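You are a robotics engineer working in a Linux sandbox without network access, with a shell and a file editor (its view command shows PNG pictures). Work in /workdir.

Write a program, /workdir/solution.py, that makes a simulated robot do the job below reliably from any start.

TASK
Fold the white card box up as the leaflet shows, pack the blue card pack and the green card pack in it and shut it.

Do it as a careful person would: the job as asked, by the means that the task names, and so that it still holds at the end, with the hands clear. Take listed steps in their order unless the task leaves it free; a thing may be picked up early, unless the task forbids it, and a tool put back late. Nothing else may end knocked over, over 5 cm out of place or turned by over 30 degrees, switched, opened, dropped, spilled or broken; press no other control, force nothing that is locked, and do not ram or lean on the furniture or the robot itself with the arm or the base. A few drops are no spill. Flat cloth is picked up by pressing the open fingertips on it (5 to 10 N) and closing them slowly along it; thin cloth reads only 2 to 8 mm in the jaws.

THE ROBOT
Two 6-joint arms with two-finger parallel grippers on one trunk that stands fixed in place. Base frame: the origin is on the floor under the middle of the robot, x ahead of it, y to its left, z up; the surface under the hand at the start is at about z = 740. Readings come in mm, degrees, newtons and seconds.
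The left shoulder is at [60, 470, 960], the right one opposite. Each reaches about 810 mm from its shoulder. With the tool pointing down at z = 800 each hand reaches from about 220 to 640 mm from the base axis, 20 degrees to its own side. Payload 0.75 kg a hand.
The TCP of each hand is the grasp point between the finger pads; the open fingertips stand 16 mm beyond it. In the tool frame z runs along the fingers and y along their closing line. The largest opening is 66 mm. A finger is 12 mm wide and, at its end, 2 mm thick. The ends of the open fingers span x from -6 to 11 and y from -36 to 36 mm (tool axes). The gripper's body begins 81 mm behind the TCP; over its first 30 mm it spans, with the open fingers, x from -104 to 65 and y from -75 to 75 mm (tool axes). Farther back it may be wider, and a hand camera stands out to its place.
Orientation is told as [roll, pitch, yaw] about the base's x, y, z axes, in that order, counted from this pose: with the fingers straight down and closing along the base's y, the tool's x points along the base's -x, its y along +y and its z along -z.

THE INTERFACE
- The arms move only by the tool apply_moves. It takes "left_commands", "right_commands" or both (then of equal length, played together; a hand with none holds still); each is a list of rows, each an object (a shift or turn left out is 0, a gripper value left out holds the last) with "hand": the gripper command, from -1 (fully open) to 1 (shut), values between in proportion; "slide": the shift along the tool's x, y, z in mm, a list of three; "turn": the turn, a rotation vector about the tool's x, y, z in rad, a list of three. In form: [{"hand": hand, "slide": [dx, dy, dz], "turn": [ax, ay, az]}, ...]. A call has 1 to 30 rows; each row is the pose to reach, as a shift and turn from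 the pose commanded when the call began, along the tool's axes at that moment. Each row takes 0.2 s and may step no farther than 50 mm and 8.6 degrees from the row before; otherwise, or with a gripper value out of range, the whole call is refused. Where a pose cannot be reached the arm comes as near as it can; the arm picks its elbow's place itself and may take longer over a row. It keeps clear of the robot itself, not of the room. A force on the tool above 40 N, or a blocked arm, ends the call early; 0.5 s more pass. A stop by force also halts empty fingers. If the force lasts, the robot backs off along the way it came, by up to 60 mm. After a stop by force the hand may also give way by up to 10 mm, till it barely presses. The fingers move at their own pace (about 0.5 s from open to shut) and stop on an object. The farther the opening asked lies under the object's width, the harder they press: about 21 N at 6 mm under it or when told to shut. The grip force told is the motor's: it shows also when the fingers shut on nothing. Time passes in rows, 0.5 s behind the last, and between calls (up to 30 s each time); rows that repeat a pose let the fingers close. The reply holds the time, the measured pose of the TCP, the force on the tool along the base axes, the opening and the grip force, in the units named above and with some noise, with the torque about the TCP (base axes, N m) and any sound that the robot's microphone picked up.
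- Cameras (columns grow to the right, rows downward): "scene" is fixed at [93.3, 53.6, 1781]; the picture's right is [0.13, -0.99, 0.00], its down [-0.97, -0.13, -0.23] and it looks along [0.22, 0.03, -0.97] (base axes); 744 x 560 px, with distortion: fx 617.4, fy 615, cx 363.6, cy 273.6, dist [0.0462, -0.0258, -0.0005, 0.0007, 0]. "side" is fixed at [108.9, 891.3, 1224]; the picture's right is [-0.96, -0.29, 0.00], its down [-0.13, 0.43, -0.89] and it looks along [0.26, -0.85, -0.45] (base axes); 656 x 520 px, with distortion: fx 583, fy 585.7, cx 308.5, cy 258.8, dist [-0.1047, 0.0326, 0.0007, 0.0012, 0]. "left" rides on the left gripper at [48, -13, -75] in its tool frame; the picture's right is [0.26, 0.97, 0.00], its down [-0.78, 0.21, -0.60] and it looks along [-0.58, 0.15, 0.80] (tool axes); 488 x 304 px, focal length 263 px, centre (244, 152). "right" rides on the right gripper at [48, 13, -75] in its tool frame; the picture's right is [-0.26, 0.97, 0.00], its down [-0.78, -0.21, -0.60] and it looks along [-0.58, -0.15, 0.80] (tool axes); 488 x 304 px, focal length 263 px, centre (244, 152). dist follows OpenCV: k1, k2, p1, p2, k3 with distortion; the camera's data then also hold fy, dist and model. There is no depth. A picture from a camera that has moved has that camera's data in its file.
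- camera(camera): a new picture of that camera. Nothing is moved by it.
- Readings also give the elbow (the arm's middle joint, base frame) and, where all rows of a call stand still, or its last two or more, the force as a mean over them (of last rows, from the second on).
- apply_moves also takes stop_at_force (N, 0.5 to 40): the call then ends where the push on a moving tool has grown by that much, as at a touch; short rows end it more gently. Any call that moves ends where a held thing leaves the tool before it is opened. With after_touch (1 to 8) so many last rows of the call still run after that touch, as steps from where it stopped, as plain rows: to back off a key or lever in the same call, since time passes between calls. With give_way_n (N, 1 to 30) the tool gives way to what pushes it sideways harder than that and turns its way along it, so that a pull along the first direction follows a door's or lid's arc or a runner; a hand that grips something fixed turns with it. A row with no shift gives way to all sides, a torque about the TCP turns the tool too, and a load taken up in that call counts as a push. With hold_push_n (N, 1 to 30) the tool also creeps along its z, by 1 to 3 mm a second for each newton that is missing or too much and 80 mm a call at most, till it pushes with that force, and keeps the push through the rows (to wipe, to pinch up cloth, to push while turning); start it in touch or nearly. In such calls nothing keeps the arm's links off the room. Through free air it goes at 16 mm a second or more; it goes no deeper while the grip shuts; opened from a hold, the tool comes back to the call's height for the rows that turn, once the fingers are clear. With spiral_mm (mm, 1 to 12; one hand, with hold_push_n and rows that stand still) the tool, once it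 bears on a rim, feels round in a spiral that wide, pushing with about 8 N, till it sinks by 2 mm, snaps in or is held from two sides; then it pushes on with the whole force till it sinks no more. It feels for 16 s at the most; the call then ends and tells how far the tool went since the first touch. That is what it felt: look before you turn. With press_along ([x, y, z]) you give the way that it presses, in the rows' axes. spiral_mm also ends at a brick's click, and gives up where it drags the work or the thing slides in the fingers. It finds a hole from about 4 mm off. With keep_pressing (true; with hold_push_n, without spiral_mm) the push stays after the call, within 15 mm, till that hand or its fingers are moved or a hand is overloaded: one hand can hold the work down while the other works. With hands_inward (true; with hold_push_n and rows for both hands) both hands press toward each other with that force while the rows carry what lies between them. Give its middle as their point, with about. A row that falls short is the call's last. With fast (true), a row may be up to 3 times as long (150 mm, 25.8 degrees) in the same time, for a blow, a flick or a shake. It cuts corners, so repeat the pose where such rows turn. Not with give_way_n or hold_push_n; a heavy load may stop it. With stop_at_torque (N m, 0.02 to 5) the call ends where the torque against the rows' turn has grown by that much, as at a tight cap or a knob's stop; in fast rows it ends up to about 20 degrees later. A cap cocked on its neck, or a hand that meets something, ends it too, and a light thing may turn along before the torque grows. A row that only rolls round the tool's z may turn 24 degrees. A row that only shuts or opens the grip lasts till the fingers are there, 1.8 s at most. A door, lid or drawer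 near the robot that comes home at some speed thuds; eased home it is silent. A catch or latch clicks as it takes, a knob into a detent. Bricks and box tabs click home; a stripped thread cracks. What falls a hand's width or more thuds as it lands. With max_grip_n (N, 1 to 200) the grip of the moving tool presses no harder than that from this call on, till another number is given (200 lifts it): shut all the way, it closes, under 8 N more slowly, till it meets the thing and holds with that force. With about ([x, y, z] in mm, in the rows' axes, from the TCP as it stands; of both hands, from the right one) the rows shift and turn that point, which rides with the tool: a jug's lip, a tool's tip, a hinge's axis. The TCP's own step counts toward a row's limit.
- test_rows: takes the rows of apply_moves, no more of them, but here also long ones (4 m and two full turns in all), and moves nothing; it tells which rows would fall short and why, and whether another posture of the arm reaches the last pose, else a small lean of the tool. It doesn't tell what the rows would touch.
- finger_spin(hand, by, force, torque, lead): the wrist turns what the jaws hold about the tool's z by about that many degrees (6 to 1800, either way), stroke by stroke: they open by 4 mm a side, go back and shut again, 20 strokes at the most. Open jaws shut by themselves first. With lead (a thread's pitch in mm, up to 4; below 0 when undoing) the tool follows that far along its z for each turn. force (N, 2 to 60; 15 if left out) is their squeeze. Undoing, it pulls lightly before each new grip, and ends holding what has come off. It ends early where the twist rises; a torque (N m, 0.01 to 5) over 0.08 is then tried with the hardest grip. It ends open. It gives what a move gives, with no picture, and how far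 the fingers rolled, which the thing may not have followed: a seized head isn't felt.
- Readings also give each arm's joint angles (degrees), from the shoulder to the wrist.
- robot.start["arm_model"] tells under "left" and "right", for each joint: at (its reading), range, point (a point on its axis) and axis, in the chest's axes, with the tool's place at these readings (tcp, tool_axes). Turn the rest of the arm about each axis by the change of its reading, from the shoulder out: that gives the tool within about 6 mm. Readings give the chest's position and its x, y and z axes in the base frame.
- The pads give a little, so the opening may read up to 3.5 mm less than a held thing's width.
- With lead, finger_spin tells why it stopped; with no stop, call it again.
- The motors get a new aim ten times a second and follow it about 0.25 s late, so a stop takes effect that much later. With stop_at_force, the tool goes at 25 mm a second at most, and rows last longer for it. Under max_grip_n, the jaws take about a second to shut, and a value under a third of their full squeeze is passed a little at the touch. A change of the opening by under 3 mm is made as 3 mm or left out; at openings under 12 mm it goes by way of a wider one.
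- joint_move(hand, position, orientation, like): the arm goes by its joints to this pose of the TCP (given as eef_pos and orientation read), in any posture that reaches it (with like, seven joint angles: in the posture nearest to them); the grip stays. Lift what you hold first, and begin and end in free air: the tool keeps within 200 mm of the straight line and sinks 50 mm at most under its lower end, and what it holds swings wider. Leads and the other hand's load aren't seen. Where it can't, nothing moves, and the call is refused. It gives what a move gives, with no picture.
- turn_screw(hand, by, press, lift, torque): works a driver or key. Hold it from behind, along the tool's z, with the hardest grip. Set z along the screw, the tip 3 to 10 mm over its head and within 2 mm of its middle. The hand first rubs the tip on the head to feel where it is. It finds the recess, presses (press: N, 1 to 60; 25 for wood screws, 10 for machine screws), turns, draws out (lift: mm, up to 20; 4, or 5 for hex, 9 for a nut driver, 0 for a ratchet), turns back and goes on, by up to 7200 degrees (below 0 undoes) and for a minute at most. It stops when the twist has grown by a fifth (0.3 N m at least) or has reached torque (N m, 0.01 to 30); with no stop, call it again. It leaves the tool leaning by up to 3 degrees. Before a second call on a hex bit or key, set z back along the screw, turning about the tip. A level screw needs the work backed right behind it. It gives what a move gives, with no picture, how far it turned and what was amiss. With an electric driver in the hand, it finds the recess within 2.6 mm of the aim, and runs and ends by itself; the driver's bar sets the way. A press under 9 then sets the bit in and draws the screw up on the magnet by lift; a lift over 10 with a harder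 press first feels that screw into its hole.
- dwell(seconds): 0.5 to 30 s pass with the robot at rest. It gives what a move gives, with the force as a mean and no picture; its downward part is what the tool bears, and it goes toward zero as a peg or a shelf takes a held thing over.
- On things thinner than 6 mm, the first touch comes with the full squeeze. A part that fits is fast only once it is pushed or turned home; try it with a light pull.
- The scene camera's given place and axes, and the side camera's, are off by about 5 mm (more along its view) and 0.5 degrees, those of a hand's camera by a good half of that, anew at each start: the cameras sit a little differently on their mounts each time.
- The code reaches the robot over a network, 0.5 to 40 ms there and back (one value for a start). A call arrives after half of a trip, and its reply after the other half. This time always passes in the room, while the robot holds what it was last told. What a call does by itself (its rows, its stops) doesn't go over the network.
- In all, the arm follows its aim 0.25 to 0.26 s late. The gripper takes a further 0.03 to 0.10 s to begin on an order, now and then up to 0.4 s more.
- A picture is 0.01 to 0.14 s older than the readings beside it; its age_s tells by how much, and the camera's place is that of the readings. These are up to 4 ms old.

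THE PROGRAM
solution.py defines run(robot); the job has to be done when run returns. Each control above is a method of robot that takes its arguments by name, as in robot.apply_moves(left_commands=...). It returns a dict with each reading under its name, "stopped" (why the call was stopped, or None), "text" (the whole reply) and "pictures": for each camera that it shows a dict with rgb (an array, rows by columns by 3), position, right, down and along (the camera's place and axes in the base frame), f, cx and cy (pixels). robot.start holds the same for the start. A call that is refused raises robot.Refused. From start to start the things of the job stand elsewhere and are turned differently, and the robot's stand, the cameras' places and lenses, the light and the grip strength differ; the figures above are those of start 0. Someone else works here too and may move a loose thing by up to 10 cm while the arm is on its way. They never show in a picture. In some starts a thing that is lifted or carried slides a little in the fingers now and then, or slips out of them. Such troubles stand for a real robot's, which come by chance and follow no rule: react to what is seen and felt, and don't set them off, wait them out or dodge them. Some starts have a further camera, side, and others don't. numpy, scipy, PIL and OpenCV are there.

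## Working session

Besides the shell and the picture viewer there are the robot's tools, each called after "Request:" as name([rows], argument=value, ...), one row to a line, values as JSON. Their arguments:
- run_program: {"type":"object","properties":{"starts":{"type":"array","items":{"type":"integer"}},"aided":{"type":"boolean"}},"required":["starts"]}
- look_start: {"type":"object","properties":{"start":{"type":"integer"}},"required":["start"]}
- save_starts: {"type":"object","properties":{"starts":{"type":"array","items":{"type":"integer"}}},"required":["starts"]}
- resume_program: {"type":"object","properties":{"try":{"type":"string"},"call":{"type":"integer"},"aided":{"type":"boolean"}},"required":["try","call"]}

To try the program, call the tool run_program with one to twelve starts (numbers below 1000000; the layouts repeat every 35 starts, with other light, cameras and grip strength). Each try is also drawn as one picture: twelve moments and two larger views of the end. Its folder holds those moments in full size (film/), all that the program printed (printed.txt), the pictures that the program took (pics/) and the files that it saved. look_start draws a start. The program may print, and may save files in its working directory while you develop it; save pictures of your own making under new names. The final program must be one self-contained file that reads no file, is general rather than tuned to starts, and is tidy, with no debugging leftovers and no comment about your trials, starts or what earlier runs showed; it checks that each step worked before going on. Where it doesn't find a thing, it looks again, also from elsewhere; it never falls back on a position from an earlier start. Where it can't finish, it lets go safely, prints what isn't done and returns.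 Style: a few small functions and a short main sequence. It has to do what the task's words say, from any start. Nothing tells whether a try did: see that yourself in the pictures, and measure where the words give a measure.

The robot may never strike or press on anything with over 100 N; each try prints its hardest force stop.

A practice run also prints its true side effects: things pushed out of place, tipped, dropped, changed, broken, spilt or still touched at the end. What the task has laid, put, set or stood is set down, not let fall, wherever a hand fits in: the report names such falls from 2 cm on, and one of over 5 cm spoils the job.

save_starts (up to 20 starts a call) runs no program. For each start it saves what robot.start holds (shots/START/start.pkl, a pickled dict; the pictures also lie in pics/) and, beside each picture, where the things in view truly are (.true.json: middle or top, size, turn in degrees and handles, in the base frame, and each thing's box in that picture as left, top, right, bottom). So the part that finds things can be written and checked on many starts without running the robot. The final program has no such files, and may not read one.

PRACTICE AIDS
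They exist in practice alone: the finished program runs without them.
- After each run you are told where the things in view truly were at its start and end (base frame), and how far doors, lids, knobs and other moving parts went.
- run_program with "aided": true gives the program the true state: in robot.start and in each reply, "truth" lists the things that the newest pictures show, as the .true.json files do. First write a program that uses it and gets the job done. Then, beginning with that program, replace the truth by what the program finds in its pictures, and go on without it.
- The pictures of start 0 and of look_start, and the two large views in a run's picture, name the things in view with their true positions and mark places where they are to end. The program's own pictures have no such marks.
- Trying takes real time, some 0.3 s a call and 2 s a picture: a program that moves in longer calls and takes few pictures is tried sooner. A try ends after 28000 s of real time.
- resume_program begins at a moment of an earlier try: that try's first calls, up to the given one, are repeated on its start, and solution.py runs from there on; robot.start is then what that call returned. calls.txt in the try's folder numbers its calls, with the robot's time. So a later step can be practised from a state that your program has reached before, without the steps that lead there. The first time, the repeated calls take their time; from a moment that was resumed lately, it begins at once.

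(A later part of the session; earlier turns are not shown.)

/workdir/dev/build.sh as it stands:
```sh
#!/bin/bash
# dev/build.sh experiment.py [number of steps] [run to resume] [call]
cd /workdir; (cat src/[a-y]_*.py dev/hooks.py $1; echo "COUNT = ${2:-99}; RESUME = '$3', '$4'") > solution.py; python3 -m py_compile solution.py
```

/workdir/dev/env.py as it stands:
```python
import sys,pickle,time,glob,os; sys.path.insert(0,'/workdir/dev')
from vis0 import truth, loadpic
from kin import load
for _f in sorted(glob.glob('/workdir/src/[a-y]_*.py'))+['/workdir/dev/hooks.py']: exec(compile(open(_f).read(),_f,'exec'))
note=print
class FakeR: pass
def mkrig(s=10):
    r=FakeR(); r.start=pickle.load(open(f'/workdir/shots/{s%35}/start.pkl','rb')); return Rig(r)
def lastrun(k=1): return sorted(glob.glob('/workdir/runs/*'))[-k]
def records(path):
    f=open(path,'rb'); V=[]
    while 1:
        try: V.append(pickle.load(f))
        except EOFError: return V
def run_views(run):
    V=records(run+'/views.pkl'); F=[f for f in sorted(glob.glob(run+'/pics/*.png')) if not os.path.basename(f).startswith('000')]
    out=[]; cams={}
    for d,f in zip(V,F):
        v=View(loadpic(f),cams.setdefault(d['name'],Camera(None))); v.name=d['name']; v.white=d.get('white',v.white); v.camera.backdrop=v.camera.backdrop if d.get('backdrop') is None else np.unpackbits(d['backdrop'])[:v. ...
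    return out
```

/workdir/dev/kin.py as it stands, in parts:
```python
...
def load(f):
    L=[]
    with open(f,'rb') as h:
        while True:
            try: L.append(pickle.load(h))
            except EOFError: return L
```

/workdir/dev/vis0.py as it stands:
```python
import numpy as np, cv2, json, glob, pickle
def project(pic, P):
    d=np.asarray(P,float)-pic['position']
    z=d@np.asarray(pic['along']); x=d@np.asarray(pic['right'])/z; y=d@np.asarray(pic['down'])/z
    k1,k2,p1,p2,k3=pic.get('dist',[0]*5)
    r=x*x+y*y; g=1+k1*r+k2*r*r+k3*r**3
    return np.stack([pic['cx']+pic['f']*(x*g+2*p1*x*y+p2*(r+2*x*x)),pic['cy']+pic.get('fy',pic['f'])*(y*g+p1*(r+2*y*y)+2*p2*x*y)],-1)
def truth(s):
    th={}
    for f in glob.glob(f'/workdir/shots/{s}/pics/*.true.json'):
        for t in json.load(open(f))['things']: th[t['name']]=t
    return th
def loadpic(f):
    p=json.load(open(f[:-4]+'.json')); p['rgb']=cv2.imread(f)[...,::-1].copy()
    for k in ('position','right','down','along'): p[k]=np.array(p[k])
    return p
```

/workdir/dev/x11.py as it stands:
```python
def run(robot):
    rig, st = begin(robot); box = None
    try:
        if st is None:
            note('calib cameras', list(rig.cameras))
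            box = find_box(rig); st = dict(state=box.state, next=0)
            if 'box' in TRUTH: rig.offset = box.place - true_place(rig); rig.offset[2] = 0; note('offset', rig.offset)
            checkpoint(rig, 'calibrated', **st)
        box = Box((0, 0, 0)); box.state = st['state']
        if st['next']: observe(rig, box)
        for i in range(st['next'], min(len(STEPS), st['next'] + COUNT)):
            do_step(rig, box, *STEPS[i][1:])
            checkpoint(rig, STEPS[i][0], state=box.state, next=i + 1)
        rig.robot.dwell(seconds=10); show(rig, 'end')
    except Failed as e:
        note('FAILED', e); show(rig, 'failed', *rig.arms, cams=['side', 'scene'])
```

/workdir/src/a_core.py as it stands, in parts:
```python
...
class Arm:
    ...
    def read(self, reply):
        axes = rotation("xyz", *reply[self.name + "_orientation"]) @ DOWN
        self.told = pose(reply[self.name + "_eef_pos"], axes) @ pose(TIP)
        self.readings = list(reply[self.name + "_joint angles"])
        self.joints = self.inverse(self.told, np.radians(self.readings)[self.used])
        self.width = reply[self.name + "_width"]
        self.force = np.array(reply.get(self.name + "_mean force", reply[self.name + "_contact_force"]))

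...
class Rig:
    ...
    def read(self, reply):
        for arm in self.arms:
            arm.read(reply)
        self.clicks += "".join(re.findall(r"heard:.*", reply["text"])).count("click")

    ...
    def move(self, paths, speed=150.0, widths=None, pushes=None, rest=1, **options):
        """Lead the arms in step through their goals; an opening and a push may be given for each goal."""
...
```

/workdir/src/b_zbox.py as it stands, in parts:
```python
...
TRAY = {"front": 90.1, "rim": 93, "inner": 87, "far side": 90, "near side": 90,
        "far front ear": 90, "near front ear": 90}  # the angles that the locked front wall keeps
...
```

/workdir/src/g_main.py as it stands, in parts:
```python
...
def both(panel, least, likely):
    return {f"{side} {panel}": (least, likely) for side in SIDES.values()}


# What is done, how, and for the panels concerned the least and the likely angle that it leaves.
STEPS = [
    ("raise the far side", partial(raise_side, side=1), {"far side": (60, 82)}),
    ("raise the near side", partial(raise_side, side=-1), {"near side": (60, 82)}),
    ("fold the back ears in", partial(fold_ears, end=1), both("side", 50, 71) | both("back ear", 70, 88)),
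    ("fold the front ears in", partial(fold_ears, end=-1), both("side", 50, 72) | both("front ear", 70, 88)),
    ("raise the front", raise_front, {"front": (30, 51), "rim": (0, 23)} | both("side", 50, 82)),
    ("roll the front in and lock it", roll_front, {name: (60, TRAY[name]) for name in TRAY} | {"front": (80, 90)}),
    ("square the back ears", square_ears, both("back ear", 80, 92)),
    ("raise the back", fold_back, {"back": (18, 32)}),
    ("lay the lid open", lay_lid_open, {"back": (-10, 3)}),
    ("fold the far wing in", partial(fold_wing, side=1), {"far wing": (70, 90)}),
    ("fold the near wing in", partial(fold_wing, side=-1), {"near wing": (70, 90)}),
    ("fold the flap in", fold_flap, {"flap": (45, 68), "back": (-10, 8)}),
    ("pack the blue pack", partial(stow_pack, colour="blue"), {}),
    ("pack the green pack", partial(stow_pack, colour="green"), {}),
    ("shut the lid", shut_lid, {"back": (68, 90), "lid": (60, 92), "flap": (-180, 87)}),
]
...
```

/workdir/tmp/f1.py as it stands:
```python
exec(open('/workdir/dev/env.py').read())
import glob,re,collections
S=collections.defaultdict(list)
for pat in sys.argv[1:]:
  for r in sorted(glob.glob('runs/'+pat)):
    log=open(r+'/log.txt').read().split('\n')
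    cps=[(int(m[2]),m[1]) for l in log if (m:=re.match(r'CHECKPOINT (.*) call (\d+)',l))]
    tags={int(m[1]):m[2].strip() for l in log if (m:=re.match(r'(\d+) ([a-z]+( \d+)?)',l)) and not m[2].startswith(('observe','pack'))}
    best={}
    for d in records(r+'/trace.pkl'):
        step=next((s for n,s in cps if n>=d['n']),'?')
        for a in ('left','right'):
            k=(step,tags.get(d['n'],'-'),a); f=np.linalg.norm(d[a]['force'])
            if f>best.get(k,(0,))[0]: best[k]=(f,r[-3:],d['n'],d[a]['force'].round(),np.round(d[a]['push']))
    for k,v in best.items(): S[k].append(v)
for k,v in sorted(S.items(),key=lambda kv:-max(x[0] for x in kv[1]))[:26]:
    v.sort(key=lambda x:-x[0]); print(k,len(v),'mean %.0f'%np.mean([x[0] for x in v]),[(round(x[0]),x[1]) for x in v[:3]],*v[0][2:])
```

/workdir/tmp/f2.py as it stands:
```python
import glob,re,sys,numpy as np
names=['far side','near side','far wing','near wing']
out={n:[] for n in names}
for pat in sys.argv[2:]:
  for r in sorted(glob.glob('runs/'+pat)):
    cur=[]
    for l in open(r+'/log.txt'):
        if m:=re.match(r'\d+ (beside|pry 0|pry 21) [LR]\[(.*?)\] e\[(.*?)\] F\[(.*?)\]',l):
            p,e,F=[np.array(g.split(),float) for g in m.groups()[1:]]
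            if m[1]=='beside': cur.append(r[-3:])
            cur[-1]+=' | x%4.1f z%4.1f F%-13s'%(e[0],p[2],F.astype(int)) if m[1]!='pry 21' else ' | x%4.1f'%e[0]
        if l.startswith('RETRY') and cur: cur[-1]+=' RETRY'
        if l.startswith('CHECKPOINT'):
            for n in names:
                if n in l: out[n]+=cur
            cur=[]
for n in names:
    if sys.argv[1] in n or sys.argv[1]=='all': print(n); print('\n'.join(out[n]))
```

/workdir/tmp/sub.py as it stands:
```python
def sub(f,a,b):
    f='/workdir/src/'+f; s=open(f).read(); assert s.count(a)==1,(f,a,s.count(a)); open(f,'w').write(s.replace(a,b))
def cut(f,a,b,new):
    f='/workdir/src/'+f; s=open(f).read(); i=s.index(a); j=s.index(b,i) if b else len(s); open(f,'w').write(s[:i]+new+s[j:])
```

```bash
cd /workdir && grep -E 'RETRY|FAILED' runs/078_*/log.txt | cut -c1-220; grep -h 'pack in box' runs/078_*/log.txt | cut -c16-80 | paste - -; grep -h 'close' runs/078_*/log.txt | sed 's/.*err//' | tr -d '\n'; echo; python3 tmp/f2.py near '078_*'; python3 tmp/f1.py '078_*' | head -5
```

```text
runs/078_start340/log.txt:RETRY the pack is not in the fingers []
runs/078_start345/log.txt:RETRY None ['rim', 'inner']
runs/078_start345/log.txt:RETRY None ['rim', 'inner']
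runs/078_start345/log.txt:RETRY None ['rim', 'inner']
runs/078_start345/log.txt:RETRY None ['rim', 'inner']
runs/078_start345/log.txt:FAILED not folded far enough: rim, inner
runs/078_start348/log.txt:RETRY None ['front', 'rim']
runs/078_start348/log.txt:RETRY None ['front', 'rim']
runs/078_start348/log.txt:RETRY None ['near wing']
runs/078_start348/log.txt:RETRY None ['near wing']
runs/078_start377/log.txt:RETRY the pack is not in the fingers []
27 8 [383.   18.  169.5] [384.  -6.  90.]	-30 5 [323. -14.  90.] [324.  -7.  90.]
30 11 [388.   1.  90.] [387.  -4.  90.]	-31 8 [324.  -5.  87.] [324.  -3.  90.]
30 7 [381.   17.  169.5] [391.  -9.  90.]	-30 11 [325. -14.  90.] [326.   0.  90.]
29 8 [388.    5.   91.5] [389.  -5.  90.]	-30 7 [325. -14.  90.] [324.  -3.  90.]
30 8 [386.  -3.  90.] [386.  -5.  90.]	-30 9 [324.   -6.   88.5] [326.  -3.  90.]
30 11 [391.   -1.   91.5] [391.  -3.  90.]	-31 10 [326.  -13.   91.5] [327.   -1.   91.5]
29 10 [389.  -2.  90.] [388.  -7.  90.]	-45 -17 [317. -26. 165.] [308. -20.   0.]
32 8 [384.   20.   10.5] [391.  -2.  90.]	-32 8 [325.  -8.  90.] [327.   1.  90.]
30 15 [389.  -1.  90.] [390.   3.  90.]	-31 9 [326. -17.  90.] [328.   0.  90.]
29 9 [387.   -1.   91.5] [387.  -6.  90.]	-31 6 [323. -13.  90.] [322.  -6.  90.]
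31 6 [381.  12.   9.] [389. -11.  90.]	-33 9 [309.  -22.  166.5] [323.  -3.  90.]
[ 1.6  0.1 -0.5][0.6 1.1 0. ][-1.4  1.1 -1. ][2.2 0.7 1.5][-3.8  0.7  1. ][ 1.4  1.  -0.5][-1.6 -2.   0.5][0.9 0.9 0. ][-3.1  1.9  0. ][0.8 0.3 0. ][ 1.8 -1.7  1. ][ 5.9 -0.1  1.5][-4.1  1.9 -0.5][ 2.9  2.5 -0.5][-1.1 -4.5  1. ][0.3 0.3 0. ][ 5.3  2.3 -0.5][ 5.3  1.3 -0.5][4.5 1.2 1. ][-2.5 -0.8  1. ][1.4 0.9 0. ][-2.6  0.9  0. ][0.9 2.2 0.5][-2.1 -2.8 -1. ][-1.1 -3.8 -0.5]
near side
340 | x-3.9 z 5.8 F[-4 -2  3]    | x-4.2 z 5.6 F[-12  -5   1] | x-2.8
341 | x-2.1 z 5.3 F[-6 -4  4]    | x-2.5 z 5.3 F[-15 -10   3] | x-0.6
342 | x-2.2 z 5.1 F[-8 -8  8]    | x-2.5 z 5.1 F[-16 -10   8] | x-0.8
343 | x-1.6 z 5.4 F[-6 -7  8]    | x-1.9 z 5.3 F[-15  -9   8] | x 0.0
344 | x-1.1 z 4.9 F[-7 -4  5]    | x-1.6 z 4.7 F[-14  -6   1] | x-0.3
345 | x-0.9 z 5.6 F[-7 -4  5]    | x-1.5 z 5.4 F[-17  -8   4] | x-0.1
346 | x 0.1 z 4.8 F[-7 -5  8]    | x-1.4 z 4.6 F[-15  -8   3] | x-0.7
347 | x-0.7 z 6.0 F[-6 -6  7]    | x-1.2 z 5.7 F[-15  -6   3] | x-0.2
348 | x-1.5 z 5.4 F[-7 -5  6]    | x-2.0 z 5.5 F[-16 -10   8] | x 0.2
349 | x-1.0 z 5.1 F[-7 -7  6]    | x-1.4 z 4.9 F[-15  -8   3] | x-0.1
376 | x-1.2 z 5.5 F[-7 -5  5]    | x-1.8 z 5.6 F[-18 -12   6] | x 0.1
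377 | x 0.8 z 5.3 F[-10  -8  11] | x-1.5 z 5.3 F[-14  -6   3] | x 0.0
near wing
340 | x 0.4 z 5.5 F[-7  4  9]    | x-1.1 z 5.5 F[-17   2   2] | x 0.4
341 | x-0.7 z 5.2 F[-6  3  6]    | x-1.6 z 4.9 F[-16   0   2] | x-0.5
342 | x-1.6 z 4.9 F[-6  3  6]    | x-2.7 z 4.7 F[-16   3   5] | x-1.2
343 | x-0.7 z 5.8 F[-8  6  8]    | x-1.1 z 5.8 F[-18   9   7] | x 0.0
344 | x-1.6 z 4.3 F[-8  3  6]    | x-1.8 z 4.9 F[-19   6   2] | x-0.1
346 | x-2.4 z 6.2 F[-5  2  4]    | x-3.0 z 5.9 F[-17   3   3] | x-1.8
347 | x 1.8 z 5.0 F[-8  6 10]    | x-0.7 z 5.3 F[-18   5   3] | x-0.1
348 | x 2.1 z 4.4 F[-9  7 10]    | x 1.6 z 4.4 F[-19   4   3] | x 3.8 RETRY
348 | x-10.8 z 5.0 F[-2  2  3]    | x-40.9 z 9.6 F[-1  1  1]    | x-41.4 RETRY
348 | x-9.1 z 5.0 F[-3  2  4]    | x-26.5 z 5.8 F[-6  2  6]    | x-39.1
349 | x-0.1 z 4.3 F[-8  3  7]    | x-0.7 z 4.7 F[-17   3   2] | x 0.8
376 | x 0.7 z 5.1 F[-7  3  6]    | x-0.3 z 5.4 F[-16   5   4] | x 1.3
377 | x-2.0 z 5.3 F[-6  2  4]    | x-2.4 z 5.4 F[-17   6   6] | x-0.8
('fold the near wing in', 'nearer', 'left') 11 mean 19 [(35, '348'), (26, '346'), (24, '343')] 569 [-13.  19.  26.] [ 3. -0. -3.]
('roll the front in and lock it', '-', 'left') 11 mean 22 [(32, '344'), (29, '348'), (27, '342')] 206 [-2.  3. 32.] [  0.   0. -28.]
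('roll the front in and lock it', 'press 28', 'left') 2 mean 30 [(31, '344'), (28, '348')] 207 [-2.  2. 31.] [  0.   0. -28.]
('fold the near wing in', 'pry 0', 'right') 11 mean 26 [(30, '342'), (28, '343'), (28, '377')] 287 [ 8. -7. 29.] [-11.   1. -18.]
('square the back ears', 'ear', 'right') 11 mean 27 [(30, '348'), (30, '341'), (29, '343')] 366 [-2.  0. 30.] [  0.   0. -23.]
```

```bash
cd /workdir && cp -r src old/v9; grep -E 'calib|observe|RETRY|click|offset' runs/078_start345/log.txt | cut -c1-170 | tail -22; echo; grep -E 'calib|observe|RETRY|CHECK|offset|fit' runs/078_start348/log.txt | cut -c1-120 | paste -s -d'|' | sed 's/|   fit/ f/g; s/|CHECK/\nCHECK/g; s/observe//g; s/  */ /g'
```

```text
38 observe [403.   54.8  -9.6] err[ 0.   0.2 -0.5] 
43 observe [403.   54.8  -9.6] err[ 0.   0.2 -0.5] 
48 observe [336.4   1.6  -2.4] err[ 0.4  1.1 -0.4] 
53 observe [321.7  -7.3  -0.5] err[ 0.7  1.2 -0.5] 
75 observe [321.5 -12.3  -1.7] err[-0.5  1.2 -0.7] SF:82
81 observe [343.4 -14.9  17.8] err[-0.6  0.6 -0.2] 
86 observe [349.8 -11.3  22.1] err[-0.2  0.2 -0.9] 
108 observe [353.7 -14.1  23.6] err[ 0.7  1.3 -0.4] SN:82
114 observe [358.9 -16.3   7.4] err[-0.1  0.1 -0.6] 
119 observe [358.4 -12.    2.6] err[-0.6  0.4 -0.4] 
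137 observe [359.7 -11.1   2.2] err[-0.3  0.3 -0.8] SF:71 SN:71 eFB:89 eNB:88
156 observe [360.9 -12.2   2. ] err[-0.1  1.3 -1. ] eFF:86/87 eNF:90/90
176 observe [361.3 -10.5   2. ] err[ 0.3  0.9 -0. ] SF:84 SN:83 F:50/51 rim:25/22
   !! call 195 ['heard: click, click']
205 observe [362.2  -8.9  -0.1] err[-2.8  1.5 -1.1] F:87/90 rim:0/91 in:21/89
RETRY None ['rim', 'inner']
226 observe [365.8  -7.9  -0.1] err[-3.1  2.5 -1.1] rim:-2/93 in:22/86
RETRY None ['rim', 'inner']
249 observe [367.1  -9.5  -0.1] err[-1.9  1.  -1.1] rim:-1/95 in:20/84
RETRY None ['rim', 'inner']
271 observe [368.8  -9.9  -0.2] err[-2.2  1.5 -1.2] SN:94 rim:-1/94 in:20/86
RETRY None ['rim', 'inner']

calib cameras ['scene', 'right', 'left', 'side']|calib without side|calibrated [393.7 64.7 9.9] 0.8405797101449275 [ 0.3 0.2 -0.4 0.2 0.4 -1. ] [ 0.2 0. 0.4 -1.3 0.2 2. ]|offset [-2.3 -2.3 0. ]
CHECKPOINT calibrated call 33 t 68.7 f 1.08|38 [394.5 65.2 9.9] err[ 0.8 0.5 -0.3] f 1.04|55 [334.3 -5.7 0.6] err[ 1.6 -0.3 -0.4] f 1.00|60 [321.9 -11.3 -0.3] err[ 1.1 0. -0.3] f 0.99|82 [320.2 -15.1 -2.1] err[ 0.5 1.2 -0.1] SF:82
CHECKPOINT raise the far side call 83 t 196.9 f 0.95|100 [348.4 -11.5 21.5] err[ 1.7 -0.1 -0.5] f 0.96|105 [354.3 -10.2 25.3] err[ 0.6 0.1 -0.7] f 0.95|127 [359.1 -14. 27.6] err[ 0.3 -0.7 -0.4] SN:84
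CHECKPOINT raise the near side call 128 t 311.5 f 1.06|145 [363.4 -15.5 5.8] err[-0.3 -0.2 -0.2] f 1.07|150 [359.9 -12.9 2.5] err[-0.9 0.5 -0.5] f 1.07|168 [360.8 -12.8 2.3] err[ 0.1 0.5 -0.7] SF:67 SN:70 eFB:90 eNB:90
CHECKPOINT fold the back ears in call 169 t 416.5 f 1.07|199 [360.8 -13.8 2.2] err[0.1 0.5 0.2] SF:73 eFF:87/88 eNF:90/89
CHECKPOINT fold the front ears in call 200 t 493.8 f 1.08|231 [364.5 -13.9 1.9] err[ 0.7 0.4 -0.1] SF:84 eFF:94/88 F:54/51 rim:21/22
CHECKPOINT raise the front call 232 t 564.4 f 1.07|272 [365.8 -6.3 2.1] err[ 0.1 1. -0.9] rim:24/40 in:87/66|RETRY None ['front', 'rim'] f 1.08|311 [369.1 -6.5 1.7] err[ 1.4 -0.1 -0.3] rim:20/44 in:92/69|RETRY None ['front', 'rim'] f 1.06|348 [366.4 -8.4 -0.3] err[-1.3 2. -0.3] eFF:78/90 eNF:81/90 F:87/90 rim:93/91 f 1.07|348 [367.7 -9.1 0. ] err[0. 1.2 0. ] SN:90 eFF:90/90 eNF:90/90
CHECKPOINT roll the front in and lock it call 349 t 882.4 f 1.07|379 [369.1 -9.3 0. ] err[ 0.3 -1. 0. ] 
CHECKPOINT square the back ears call 380 t 954.5 f 1.07|398 [360.1 -9.8 -0.4] err[ 0.4 0.5 -0.4] f 1.06|411 [360.2 -13.7 -1.3] err[-0.6 -2.4 -1.3] B:28
CHECKPOINT raise the back call 412 t 1024.5 f 1.07|433 [356.5 -8.4 -0.9] err[-0.2 1. 0.1] B:2
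CHECKPOINT lay the lid open call 434 t 1080.6 f 0.99|452 [ 339.3 -187. -0.7] err[-0.4 1.3 0.1] f 0.99|475 [ 344.7 -184.7 0.7] err[-0. 0.6 -0.3] wF:87
CHECKPOINT fold the far wing in call 476 t 1180.8 f 0.99|494 [ 359. -186.4 -7.9] err[-0.7 0.9 -0.6] f 0.98|517 [ 359. -184.9 -7.9] err[0.3 1.4 0.2] wN:68|RETRY None ['near wing'] f 0.98|552 [ 359. -184.9 -7.9] err[0.3 0.4 0.2] |RETRY None ['near wing'] f 0.99|588 [ 359. -184.6 -7.9] err[ 0.3 -0.3 0.2] wN:96
CHECKPOINT fold the near wing in call 589 t 1445.5 f 0.97|617 [ 358.1 -186.5 -8. ] err[-0.6 -0.1 -0.2] flap:70
CHECKPOINT fold the flap in call 618 t 1511.0 f 1.05|624 [359.1 -7. 0.7] err[0.4 1.3 0.7] B:12 flap:60/68 f 1.01|642 [359.6 -8.8 0.7] err[ 0.8 -0.5 0.7] flap:60/68 f 1.01|642 [359.6 -8.8 0.7] err[ 0.8 -0.5 0.7] flap:60/68
CHECKPOINT pack the blue pack call 643 t 1556.3 f 1.01|685 [357.6 -7.9 0.3] err[-0.1 0.5 0.3] f 1.01|685 [357.6 -7.9 0.3] err[-0.1 0.5 0.3] 
CHECKPOINT pack the green pack call 686 t 1629.7 f 1.04|715 [354.1 -10.5 0.4] err[-0.6 -1.2 0.4] B:90 lid:74 flap:84/88
CHECKPOINT shut the lid call 716 t 1714.3
```

```bash
cd /workdir && head -3 runs/078_start345/log.txt | cut -c1-100; cat dev/env.py; ls tmp/*.py | tr '\n' ' '; ls runs/078_start345/pics | grep png | tail -12 | tr '\n' ' '; python3 -c "
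import json;print(json.load(open('runs/078_start345/pics/000_scene.json'))['position'],json.load(open('runs/078_start348/pics/000_scene.json'))['position'])"; sed -n '/CHECKPOINT raise the front/,/CHECKPOINT roll/p' runs/078_start348/log.txt | grep -v -E 'pack|fit|observe' | sed 's/box\[.*\] [-0-9]* t[0-9]*//; s/eFB=[0-9]* eNB=[0-9]*//; s/  */ /g' | cut -c1-190
```

```text
calib cameras ['scene', 'right', 'left', 'side']
calib without side
calibrated [403.   54.6  -9.6] 0.8561151079136691 [-1.4 -0.1  0.   5.3 -1.9  1.1] [-0.4  0.1  0.3 -1
import sys,pickle,time,glob,os; sys.path.insert(0,'/workdir/dev')
from vis0 import truth, loadpic
from kin import load
for _f in sorted(glob.glob('/workdir/src/[a-y]_*.py'))+['/workdir/dev/hooks.py']: exec(compile(open(_f).read(),_f,'exec'))
note=print
class FakeR: pass
def mkrig(s=10):
    r=FakeR(); r.start=pickle.load(open(f'/workdir/shots/{s%35}/start.pkl','rb')); return Rig(r)
def lastrun(k=1): return sorted(glob.glob('/workdir/runs/*'))[-k]
def records(path):
    f=open(path,'rb'); V=[]
    while 1:
        try: V.append(pickle.load(f))
        except EOFError: return V
def run_views(run):
    V=records(run+'/views.pkl'); F=[f for f in sorted(glob.glob(run+'/pics/*.png')) if not os.path.basename(f).startswith('000')]
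    out=[]; cams={}
    for d,f in zip(V,F):
        v=View(loadpic(f),cams.setdefault(d['name'],Camera(None))); v.name=d['name']; v.white=d.get('white',v.white); v.camera.backdrop=v.camera.backdrop if d.get('backdrop') is None else np.unpackbits(d['backdrop'])[:v.rgb[...,0].size].reshape(v.rgb.shape[:2])>0; v.frame=d['frame']; v.carrier=d['carrier']; v.d=d; v.file=f; out.append(v)
    return out
tmp/crop.py tmp/d1.py tmp/d10.py tmp/d2.py tmp/d3.py tmp/d4.py tmp/d5.py tmp/d6.py tmp/d7.py tmp/d8.py tmp/d9.py tmp/edge.py tmp/edge2.py tmp/f1.py tmp/f2.py tmp/lay.py tmp/lid.py tmp/mk.py tmp/mk2.py tmp/p1.py tmp/sub.py tmp/t.py tmp/t2.py tmp/t3.py tmp/t4.py tmp/t5.py tmp/t6.py tmp/t7.py tmp/t8.py tmp/t9.py tmp/tab.py tmp/unused.py 110_scene.png 136_scene.png 143_scene.png 148_scene.png 169_scene.png 190_scene.png 212_scene.png 244_scene.png 267_scene.png 292_scene.png 315_scene.png 316_scene.png [145.8, 176.0, 1823.4] [-124.1, 308.5, 2141.9]
CHECKPOINT raise the front call 232 t 564.4
247 resting L[ 0.5 25.1 53.6] e[ 0.5 -1.9 3.6] F[-3 2 14] w64 | SF=82 SN=84 eFF=88 eNF=89 F=51 rim=22 in=1
248 drawn L[ 0.2 24.6 48.4] e[ 0.2 -2.4 4.4] F[-4 2 14] w47 | SF=88 SN=89 eFF=88 eNF=89 F=51 rim=22 in=1
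250 pressed L[ 0.4 25.3 49.6] e[ 0.4 -1.7 1.6] F[ 2 -3 10] w51 | SF=86 SN=87 eFF=88 eNF=89 F=51 rim=22 in=1
252 roll R[ 52.8 -58.4 64.5] e[ 2.8 -0.9 1.4] F[-4 -4 3] w62 L[ 0.6 26.2 49.1] e[ 0.6 -0.8 1.1] F[ 2 -3 9] w51 | SF=87 SN=87 eFF=93 eNF=92 F=90 rim=62 in=18
253 roll R[ 51.3 -62.5 29.1] e[1.3 4.3 5.2] F[-2 -1 4] w42 L[ 0.4 26.4 49. ] e[ 0.4 -0.6 1. ] F[ 1 -3 9] w51 | SF=87 SN=87 eFF=89 eNF=89 F=88 rim=72 in=70
254 down R[ 50.4 -61.5 9.1] e[ 0.4 -0.5 -1.9] F[-1 -2 4] w29 | SF=88 SN=88 eFF=90 eNF=90 F=89 rim=68 in=94
256 pinch R[ 48.2 -67.4 9.7] e[-1.8 3.4 -1.3] F[ 4 7 -3] w9 | SF=88 SN=89 eFF=90 eNF=90 F=90 rim=68 in=112 B=1
261 press 14 L[-57.9 -79.1 63.4] e[-1.9 0.9 -1.6] F[-2 4 17] w0 R[ 48.6 -70. 8.7] e[-1.4 0.8 -2.3] F[ 0 0 -4] w9 | SF=88 SN=89 eFF=90 eNF=90 F=90 rim=69 in=111
263 press 22 L[-57.6 -79.1 63.2] e[-1.6 0.9 -1.8] F[-2 3 25] w0 R[ 48.7 -70.2 8.7] e[-1.3 0.5 -2.3] F[ 1 1 -5] w9 | SF=88 SN=89 eFF=90 eNF=90 F=90 rim=70 in=110
265 press 28 L[-57.6 -79.1 63.1] e[-1.6 0.9 -1.9] F[-1 0 27] w0 R[ 48.7 -70.2 8.7] e[-1.3 0.5 -2.3] F[ 0 1 -5] w9 | SF=88 SN=89 eFF=90 eNF=90 F=90 rim=71 in=109
270 seated R[ 3.1 -52.6 64.1] e[3.1 3.4 3.1] F[ 0 1 29] w66 | SF=91 SN=91 eFF=104 eNF=103 F=64 rim=46 in=73
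RETRY None ['front', 'rim']
286 resting L[ 0.5 25.1 53.4] e[ 0.5 -1.9 3.4] F[-3 2 13] w65 | SF=82 SN=84 eFF=88 eNF=89 F=52 rim=40 in=66
287 drawn L[-0.1 25.3 47.6] e[-0.1 -1.7 3.6] F[-2 2 13] w47 | SF=89 SN=91 eFF=88 eNF=89 F=52 rim=40 in=66
289 pressed L[-0.4 26.6 49. ] e[-0.4 -0.4 1. ] F[ 2 -3 9] w51 | SF=87 SN=88 eFF=88 eNF=89 F=52 rim=40 in=66
291 roll R[ 52.5 -55.7 61.5] e[ 2.5 -2.5 -0.5] F[-3 -4 1] w62 L[-0.8 27. 48.9] e[-0.8 0. 0.9] F[ 1 -1 11] w51 | SF=87 SN=88 eFF=88 eNF=89 F=79 rim=40 in=66
292 roll R[ 51. -64. 26.5] e[1. 2.7 2.7] F[-3 -2 2] w43 L[-0.5 27.8 48.6] e[-0.5 0.8 0.6] F[ 1 -1 11] w51 | SF=89 SN=89 eFF=89 eNF=89 F=87 rim=51 in=96
293 down R[ 49.4 -62.4 7. ] e[-0.6 -1.4 -4. ] F[-3 -4 2] w29 | SF=89 SN=89 eFF=90 eNF=90 F=89 rim=60 in=101
295 pinch R[ 49.1 -69.6 9.6] e[-0.9 1.1 -1.4] F[ 5 7 -2] w8 | SF=90 SN=90 eFF=90 eNF=90 F=90 rim=64 in=116 B=2
300 press 14 L[-55.1 -79. 64.2] e[ 0.9 1. -0.8] F[-2 5 19] w0 R[ 47.2 -75.5 6.5] e[-2.8 -4.8 -4.5] F[-1 -1 -5] w10 | SF=89 SN=90 eFF=90 eNF=90 F=90 rim=69 in=111
302 press 22 L[-54.8 -78.7 63.6] e[ 1.2 1.3 -1.4] F[-1 2 24] w0 R[ 47.3 -75.7 6.5] e[-2.7 -5. -4.5] F[-1 -1 -5] w10 | SF=89 SN=90 eFF=90 eNF=90 F=90 rim=74 in=106
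304 press 28 L[-54.6 -78.5 63.4] e[ 1.4 1.5 -1.6] F[-1 1 28] w0 R[ 47.2 -75.6 6.5] e[-2.8 -4.9 -4.5] F[-1 -1 -6] w10 | SF=89 SN=90 eFF=90 eNF=90 F=90 rim=75 in=105
309 seated R[ -0.5 -51.6 63.5] e[-0.5 4.4 2.5] F[ 0 3 27] w66 | SF=92 SN=92 eFF=113 eNF=114 F=68 rim=48 in=69
RETRY None ['front', 'rim']
325 resting L[-0.2 24.4 53.3] e[-0.2 -2.6 3.3] F[-3 2 14] w65 | SF=83 SN=84 eFF=88 eNF=89 F=52 rim=44 in=69
326 drawn L[-1.3 24.7 47.8] e[-1.3 -2.3 3.8] F[-2 2 13] w47 | SF=90 SN=90 eFF=88 eNF=89 F=52 rim=44 in=69
328 pressed L[-1. 26.8 48.8] e[-1. -0.2 0.8] F[ 2 -2 10] w51 | SF=88 SN=88 eFF=88 eNF=89 F=52 rim=44 in=69
330 roll R[ 52.9 -56.2 61.1] e[ 2.9 -3. -0.9] F[-3 -4 0] w62 L[-1. 27.1 48.8] e[-1. 0.1 0.8] F[ 1 -1 11] w51 | SF=88 SN=88 eFF=88 eNF=89 F=79 rim=44 in=69
331 roll R[ 51.4 -64.8 24.3] e[1.4 2. 0.5] F[-3 -2 2] w42 L[-1. 28. 48.] e[-1. 1. 0.] F[ 1 -1 10] w51 | SF=89 SN=89 eFF=89 eNF=89 F=87 rim=54 in=94
332 down R[ 50.8 -63.5 5.4] e[ 0.8 -2.5 -5.6] F[-3 -4 3] w29 | SF=89 SN=89 eFF=90 eNF=90 F=89 rim=61 in=100
334 pinch R[ 50.8 -69.3 9.2] e[ 0.8 1.4 -1.8] F[ 3 4 -3] w8 | SF=90 SN=90 eFF=90 eNF=90 F=90 rim=64 in=115 B=2
339 press 14 L[-57.6 -78.7 62.9] e[-1.6 1.3 -2.1] F[-2 5 18] w0 R[ 48.5 -74.5 5.4] e[-1.5 -3.7 -5.6] F[ 0 0 -5] w10 | SF=89 SN=90 eFF=90 eNF=90 F=90 rim=75 in=105
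 !! call 340 ['heard: click, click']
341 press 22 L[-57.3 -78.2 62.5] e[-1.3 1.8 -2.5] F[-1 2 23] w0 R[ 48.6 -74.6 5.4] e[-1.4 -3.8 -5.6] F[ 1 1 -5] w10 | SF=89 SN=90 eFF=90 eNF=90 F=90 rim=80 in=100
346 seated R[ 1.3 -55.4 59.3] e[ 1.3 0.6 -1.7] F[ 1 3 24] w66 | SF=89 SN=90 eFF=90 eNF=90 F=90 rim=92 in=89
CHECKPOINT roll the front in and lock it call 349 t 882.4
```

```bash
cd /workdir && cat > tmp/m1.py <<'E'
exec(open('/workdir/dev/env.py').read())
import gzip,collections,re
S=collections.defaultdict(list)
for pat in sys.argv[1:]:
  for r in sorted(glob.glob('runs/'+pat)):
    for f in glob.glob(r+'/cp_*.pkz'):
        d=pickle.load(gzip.open(f,'rb')); e=d['extra']
        if e['next']:
            st=STEPS[e['next']-1]
            for k,(least,likely) in st[2].items():
                if 'inner' not in st[2]: S[e['next'],k,least,likely].append((round(e['state'][k]),r[-3:]+('s' if 'side' in d['cameras'] else '')))
for k,v in sorted(S.items()): v.sort(); print(k,len(v),' '.join('%d(%s)'%x for x in v[:4]),'..',v[len(v)//2][0],'..',v[-1][0])
E
python3 tmp/m1.py '072_*' '073_*' '075_*' '078_*'; cat > tmp/m2.py <<'E'
import glob,re,sys
out=[]
for pat in sys.argv[1:]:
  for r in sorted(glob.glob('runs/'+pat)):
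    o=r[-3:]; on=False
    for l in open(r+'/log.txt'):
        if m:=re.match(r'\d+ (roll|down|pinch|press \d+) .*rim=(\d+)',l): o+=' %s%s'%(m[1][0] if m[1][:2]!='pr' else 'P',m[2])
        if 'click' in l: o+='*'*l.count('click')
        if l.startswith('CHECKPOINT roll'): break
    out.append(o)
print(' | '.join(out))
E
python3 tmp/m2.py '072_*' '073_*' '075_*' '078_*'; sed -n '/^def press_tabs/,/^# ---/p' src/d_fold.py
```

```text
(1, 'far side', 60, 82) 38 80(306s) 81(178s) 81(181) 82(151) .. 82 .. 84
(2, 'near side', 60, 82) 38 80(163) 80(179) 80(307s) 80(340s) .. 82 .. 84
(3, 'far back ear', 70, 88) 38 83(163) 85(183s) 86(177) 86(180) .. 88 .. 90
(3, 'far side', 50, 71) 38 67(348) 69(183s) 70(176s) 71(345) .. 73 .. 74
(3, 'near back ear', 70, 88) 38 86(152) 86(156s) 86(157s) 86(158s) .. 90 .. 92
(3, 'near side', 50, 71) 38 66(163) 67(181) 67(307s) 68(153) .. 70 .. 73
(4, 'far front ear', 70, 88) 38 85(340s) 86(154s) 86(156s) 86(160) .. 87 .. 89
(4, 'far side', 50, 72) 38 72(178s) 72(342) 73(151) 73(152) .. 74 .. 76
(4, 'near front ear', 70, 88) 38 86(156s) 86(162) 87(152) 87(177) .. 89 .. 93
(4, 'near side', 50, 72) 38 70(181) 70(184) 70(343) 70(347s) .. 72 .. 76
(5, 'far side', 50, 82) 38 82(152) 82(307s) 82(342) 82(377) .. 84 .. 86
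(5, 'front', 30, 51) 38 48(151) 48(158s) 48(176s) 48(177) .. 51 .. 54
(5, 'near side', 50, 82) 38 73(181) 74(151) 74(162) 74(164) .. 82 .. 84
(5, 'rim', 0, 23) 38 19(152) 20(163) 20(342) 20(376) .. 24 .. 31
(7, 'far back ear', 80, 92) 37 87(177) 90(154s) 90(346) 91(156s) .. 94 .. 96
(7, 'near back ear', 80, 92) 37 88(156s) 88(177) 90(158s) 90(175s) .. 93 .. 96
(8, 'back', 18, 32) 37 24(377) 25(160) 26(151) 26(184) .. 29 .. 31
(9, 'back', -10, 3) 37 0(340s) 1(154s) 1(158s) 1(159s) .. 2 .. 8
(10, 'far wing', 70, 90) 37 87(348) 88(158s) 88(161) 88(164) .. 90 .. 94
(11, 'near wing', 70, 90) 37 70(376) 74(151) 77(164) 83(152) .. 91 .. 96
(12, 'back', -10, 8) 37 6(153) 6(348) 7(159s) 7(178s) .. 8 .. 10
(12, 'flap', 45, 68) 37 62(160) 62(177) 63(158s) 63(341) .. 67 .. 70
(15, 'back', 68, 90) 37 75(182) 76(377) 77(344) 79(180) .. 84 .. 93
(15, 'flap', -180, 87) 37 51(306s) 54(163) 55(151) 58(155) .. 84 .. 88
(15, 'lid', 60, 92) 37 73(161) 74(160) 74(348) 88(153) .. 93 .. 96
151 r68 r92 d92 p68** P80 | 152 r63 r92 d90 p69** P80 | 153 r67 r96 d96 p69** P80 | 154 r64 r75 d75 p68 P73 P78** P80 | 155 r63 r91 d85 p68** P80 | 156 r69 r96 d96 p69 P74 P78** P80 | 157 r66 r92 d92 p72** P80 | 158 r65 r95 d96 p69** P80 | 159 r65 r86 d96 p70** P81 | 160 r66 r87 d96 p70** P81 | 161 r67 r92 d92 p69 P74** P80 | 162 r69 r98 d97 p70** P81 | 163 r65 r93 d94 p69 P77 P79** P80 | 164 r67 r97 d97 p70 P79** P80 | 175 r63 r88 d91 p70 P72 P76** P80 | 176 r65 r96 d96 p71 P78** P80 | 177 r65 r89 d97 p72** P80 | 178 r66 r85 d95 p72** P80 | 179 r66 r93 d93 p69 P73** P80 | 180 r64 r88 d88 p69 P73 P76** P80 | 181 r64 r95 d96 p71 P78** P81 | 182 r66 r98 d97 p70** P80 | 183 r67 r96 d96 p70** P80 | 184 r66 r91 d92 p69** P80 | 306 r66 r94 d95 p69** P80 | 307 r67 r91 d92 p71 P76** P80 | 340 r68 r96 d96 p70** P80 |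 341 r65 r97 d96 p69** P81 | 342 r66 r93 d94 p69 P77** P80 | 343 r67 r94 d94 p70** P81 | 344 r60 r81 d80 p69 P71 P75** P80 | 345 r67 r90 d94 p70 P76** P80 r91 r91 d91 p90 r93 r93 d93 p93 r95 r95 d95 p94 | 346 r66 r96 d96 p70** P80 | 347 r65 r95 d96 p69** P80 | 348 r62 r72 d68 p68 P69 P70 P71 r40 r51 d60 p64 P69 P74 P75 r44 r54 d61 p64 P75** P80 | 349 r66 r92 d93 p70** P80 | 376 r66 r90 d91 p70 P76** P80 | 377 r66 r96 d96 p68** P80
def press_tabs(rig, box):
    """While the right hand keeps the double wall shut, press on its top until the tabs click into their slots."""
    left, right = rig.arms
    rig.move({}, pushes={right: (0, 0, -6)}, max_grip_n=10)
    rig.move({left: [left.goal, shifted(left.goal, z=55)]}, pushes={left: (0, 0, 0)})
    over, on = [box.frame @ tool(-56, -80, z, -74, 56, 45) for z in (82, 65)]
    travel(rig, {left: over}, 100, {left: 0})
    for force, grip in ((14, 8), (22, 4), (28, 4)):  # the grip's friction keeps the inner wall from sinking
        if rig.clicks < 2:
            rig.move({left: on}, 25, pushes={left: (0, 0, -force)}, rest=4)
            rig.move({right: right.goal}, rest=12, max_grip_n=grip)
            show(rig, 'press %d' % force, left, right, frame=box.frame)
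    park(rig, left)
    let_go(rig, right)
    hold_rim(rig, box, 27)
    rig.wait(8)
    show(rig, 'seated', right, frame=box.frame)
```

```bash
cd /workdir && python3 - <<'E'
exec(open('tmp/sub.py').read())
sub('d_fold.py','''    for force, grip in ((14, 8), (22, 4), (28, 4)):  # the grip's friction keeps the inner wall from sinking
        if rig.clicks < 2:
            rig.move({left: on}, 25, pushes={left: (0, 0, -force)}, rest=4)
            rig.move({right: right.goal}, rest=12, max_grip_n=grip)
''','''    # The grip's friction holds the inner wall up, unless the fingers themselves slide down it.
    for force, grip, downward in ((14, 8, 6), (22, 4, 6), (28, 4, 6), (28, 6, 20)):
        if rig.clicks < 2:
            rig.move({left: on}, 25, pushes={left: (0, 0, -force)}, rest=4)
            rig.move({}, pushes={right: (0, 0, -downward)}, rest=12, max_grip_n=grip)
''')
sub('g_main.py','''roll_front, {name: (60, TRAY[name]) for name in TRAY} | {"front": (80, 90)}),''','''roll_front,  # only locked tabs keep the front upright
     {name: (60, TRAY[name]) for name in TRAY} | {"front": (72, 90), "rim": (ANY, 93), "inner": (ANY, 87)}),''')
sub('g_main.py','both("back ear", 80, 92)','both("back ear", 75, 92)')
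sub('g_main.py','"far wing": (70, 90)','"far wing": (55, 90)')
sub('g_main.py','"near wing": (70, 90)','"near wing": (55, 90)')
sub('g_main.py','"rim": (0, 23)','"rim": (ANY, 23)')
sub('g_main.py','{"back": (-10, 3)}','{"back": (ANY, 3)}')
sub('g_main.py','"back": (-10, 8)','"back": (ANY, 8)')
sub('g_main.py','"flap": (-180, 87)','"flap": (ANY, 87)')
sub('g_main.py','''# What is done, how,''','''ANY = -180
# What is done, how,''')
E
sed -n 1,32p src/g_main.py; grep -h 'pried' runs/078_start34[1-4]/log.txt | grep -oE ' (wF|wN)=[0-9]+' | tr -d '\n'; grep -hE ' (over|fold)' runs/078_start341/log.txt | tail -3 | cut -c1-200; dev/build.sh dev/x11.py 1 078_start348 232
```

```text
# ---------------------------------------------------------------- the job

def both(panel, least, likely):
    return {f"{side} {panel}": (least, likely) for side in SIDES.values()}


ANY = -180
# What is done, how, and for the panels concerned the least and the likely angle that it leaves.
STEPS = [
    ("raise the far side", partial(raise_side, side=1), {"far side": (60, 82)}),
    ("raise the near side", partial(raise_side, side=-1), {"near side": (60, 82)}),
    ("fold the back ears in", partial(fold_ears, end=1), both("side", 50, 71) | both("back ear", 70, 88)),
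    ("fold the front ears in", partial(fold_ears, end=-1), both("side", 50, 72) | both("front ear", 70, 88)),
    ("raise the front", raise_front, {"front": (30, 51), "rim": (ANY, 23)} | both("side", 50, 82)),
    ("roll the front in and lock it", roll_front,  # only locked tabs keep the front upright
     {name: (60, TRAY[name]) for name in TRAY} | {"front": (72, 90), "rim": (ANY, 93), "inner": (ANY, 87)}),
    ("square the back ears", square_ears, both("back ear", 75, 92)),
    ("raise the back", fold_back, {"back": (18, 32)}),
    ("lay the lid open", lay_lid_open, {"back": (ANY, 3)}),
    ("fold the far wing in", partial(fold_wing, side=1), {"far wing": (55, 90)}),
    ("fold the near wing in", partial(fold_wing, side=-1), {"near wing": (55, 90)}),
    ("fold the flap in", fold_flap, {"flap": (45, 68), "back": (ANY, 8)}),
    ("pack the blue pack", partial(stow_pack, colour="blue"), {}),
    ("pack the green pack", partial(stow_pack, colour="green"), {}),
    ("shut the lid", shut_lid, {"back": (68, 90), "lid": (60, 92), "flap": (ANY, 87)}),
]


def release(rig):
    """Set down a pack that is still in a hand, then open both hands and stop pressing."""
 wF=27 wN=1 wF=91 wN=36 wF=26 wN=1 wF=90 wN=37 wF=26 wN=1 wF=92 wN=38 wF=28 wF=88 wN=38368 over L[ 19.8 119.9 170.6] e[-0.2  1.1  2.2] F[-1  2 -1] w24 | box[353 -12 741] 0 t0 SF=90 SN=90 eFF=90 eNF=90 F=90 rim=94 in=86 B=72 lid=7 wF=91 wN=88 flap=68
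369 over L[ 19.3  69.7 172.2] e[-0.7  1.5 -0.6] F[-2  3  1] w24 | box[353 -12 741] 0 t0 SF=90 SN=90 eFF=90 eNF=90 F=90 rim=94 in=86 B=88 lid=8 wF=91 wN=88 flap=68
373 lid over L[-0.8 54.  63.8] e[-0.8 -0.6  0. ] F[-2  4  2] w58 | box[353 -11 741] -1 t0 eFF=90 eNF=90 eFB=92 eNB=94 F=90 rim=94 in=86 B=90 lid=61 wF=91 wN=88 flap=68
```

Request:
resume_program(try="078_start348", call=232, aided=true)

```text
start 348: the program ran to its end; ended at 694 s after 47 calls; force stops 0; side effects: none; picture: runs/079_start348/film.png
truly, at the start (base frame, mm): white card box middle [396.0, 67.0, 741.0], turned 10.0 degrees; blue card pack middle [338.0, -229.0, 748.0], turned -69.0 degrees; white card box inside top [395.0, 69.0, 743.0], turned 10.0 degrees; green card pack middle [316.0, 559.0, 748.0], turned -130.0 degrees; white card box left front ear middle [300.0, -52.0, 741.0], turned to -0.0 degrees (shut 90.0, open 0.0); white card box front wall middle [414.0, -35.0, 741.0], turned to -0.0 degrees (shut 90.0, open 0.0); white card box wall top middle [420.0, -67.0, 741.0], turned to -0.0 degrees (shut 90.0, open 0.0); white card box lid middle [360.0, 265.0, 741.0], turned to -0.0 degrees (shut 90.0, open 0.0); white card box lid flap middle [344.0, 357.0, 741.0], turned to 0.0 degrees (shut 90.0, open 0.0); white card box inner wall middle [425.0, -98.0, 741.0], turned to -0.0 degrees (shut 90.0, open 0.0); white card box left side middle [282.0, 47.0, 741.0], turned to -0.0 degrees (shut 90.0, open 0.0); white card box right lid wing middle [462.0, 287.0, 741.0], turned to 0.0 degrees (shut 90.0, open 0.0); white card box left lid wing middle [258.0, 250.0, 741.0], turned to 0.0 degrees (shut 90.0, open 0.0); white card box back wall middle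 [378.0, 169.0, 741.0], turned to -0.0 degrees (shut 90.0, open 0.0); white card box right front ear middle [527.0, -11.0, 741.0], turned to -0.0 degrees (shut 90.0, open 0.0); white card box right back ear middle [492.0, 186.0, 741.0], turned to 0.0 degrees (shut 90.0, open 0.0)
truly, at the end (base frame, mm): white card box middle [366.0, -16.0, 742.0], turned 2.0 degrees; blue card pack middle [487.0, -334.0, 748.0], turned -69.0 degrees; white card box inside top [366.0, -15.0, 743.0], turned 2.0 degrees; green card pack middle [316.0, 559.0, 748.0], turned -130.0 degrees; white card box lid flap middle [358.0, 278.0, 742.0], turned to 0.0 degrees (shut 90.0, open 0.0); corner carton middle [710.0, -405.0, 762.0], turned -94.0 degrees; white card box lid middle [360.0, 185.0, 741.0], turned to 0.0 degrees (shut 90.0, open 0.0); white card box right lid wing middle [464.0, 191.0, 742.0], turned to 0.1 degrees (shut 90.0, open 0.0); white card box wall top middle [368.0, -87.0, 800.0], turned to 90.4 degrees (shut 90.0, open 0.0); wax tin middle [710.0, -300.0, 767.0], turned -79.0 degrees; white card box left lid wing middle [256.0, 185.0, 742.0], turned to 0.4 degrees (shut 90.0, open 0.0); white card box front wall middle [368.0, -91.0, 771.0], turned to 89.5 degrees (shut 90.0, open 0.0); white card box right front ear middle [425.0, -86.0, 771.0], turned to 89.6 degrees (shut 90.0, open 0.0); white card box inner wall middle [368.0, -83.0, 771.0], turned to 88.9 degrees (shut 90.0, open 0.0); white card box left front ear middle [311.0, -89.0, 771.0], turned to 89.6 degrees (shut 90.0, open 0.0); chalk tub middle [790.0, 580.0, 777.0], turned -96.0 degrees
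truly, parts that move: white card box left front ear turns from 90 (shut) to 0 (open) degrees: -0 at the start, -5.9 to 172 on the way, 89.6 at the end; white card box front wall turns from 90 (shut) to 0 (open) degrees: -0 at the start, -0 to 90.8 on the way, 89.5 at the end; white card box wall top turns from 90 (shut) to 0 (open) degrees: -0 at the start, -0.1 to 90.4 on the way, 90.4 at the end; white card box lid turns from 90 (shut) to 0 (open) degrees: -0 at the start, -0 to 0.1 on the way, 0 at the end; white card box lid flap turns from 90 (shut) to 0 (open) degrees: 0 at the start, 0 to 0 on the way, 0 at the end; white card box inner wall turns from 90 (shut) to 0 (open) degrees: -0 at the start, -0.1 to 113.3 on the way, 88.9 at the end; white card box left side turns from 90 (shut) to 0 (open) degrees: -0 at the start, -0 to 137.6 on the way, 89.2 at the end; white card box right lid wing turns from 90 (shut) to 0 (open) degrees: 0 at the start, 0 to 0.1 on the way, 0.1 at the end
```

```bash
cd /workdir && grep -E 'roll|down|pinch|press |click|RETRY|seated|!!' runs/079_*/log.txt | sed 's/box\[.*\] [-0-9]* t[0-9]*//; s/SF=.* F=/F=/; s/  */ /g' | cut -c1-190
```

```text
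255 roll R[ 53. -58.3 67.5] e[ 3. -0.8 4.4] F[-4 -4 3] w62 L[-0.5 25. 49.2] e[-0.5 -2. 1.2] F[ 2 -2 9] w51 | F=90 rim=62 in=14
256 roll R[ 51.3 -62.3 28.8] e[1.3 4.4 5. ] F[-2 -1 4] w42 L[-1.1 25.4 48.6] e[-1.1 -1.6 0.6] F[ 1 -1 10] w51 | F=88 rim=70 in=72
257 down R[ 51.6 -63.3 9.4] e[ 1.6 -2.3 -1.6] F[-4 -5 5] w28 | F=89 rim=68 in=94
259 pinch R[ 50.5 -69.2 10. ] e[ 0.5 1.6 -1. ] F[ 5 6 -3] w9 | F=90 rim=67 in=113 B=2
264 press 14 L[-57.5 -79.3 63.6] e[-1.5 0.7 -1.4] F[-3 6 18] w0 R[ 49.5 -74.6 6.4] e[-0.5 -3.9 -4.6] F[2 1 0] w9 | F=90 rim=69 in=111
266 press 22 L[-57.2 -79.7 63.6] e[-1.2 0.3 -1.4] F[-2 3 24] w0 R[ 49.7 -74.9 6.3] e[-0.3 -4.2 -4.7] F[2 2 0] w9 | F=90 rim=70 in=111
268 press 28 L[-57. -79.1 63.2] e[-1. 0.9 -1.8] F[-2 3 29] w0 R[ 49.7 -75. 6.3] e[-0.3 -4.3 -4.7] F[2 2 0] w9 | F=90 rim=73 in=107
270 press 28 L[-57. -78.8 62.8] e[-1. 1.2 -2.2] F[-2 1 27] w0 R[ 49.6 -75. 6. ] e[-0.4 -4.3 -5. ] F[3 3 4] w9 | F=90 rim=75 in=105
 !! call 274 ['heard: click, click']
275 seated R[ -0.5 -55.2 59. ] e[-0.5 0.8 -2. ] F[ 0 2 24] w66 | F=90 rim=90 in=89
CHECKPOINT roll the front in and lock it call 278 t 683.3
```

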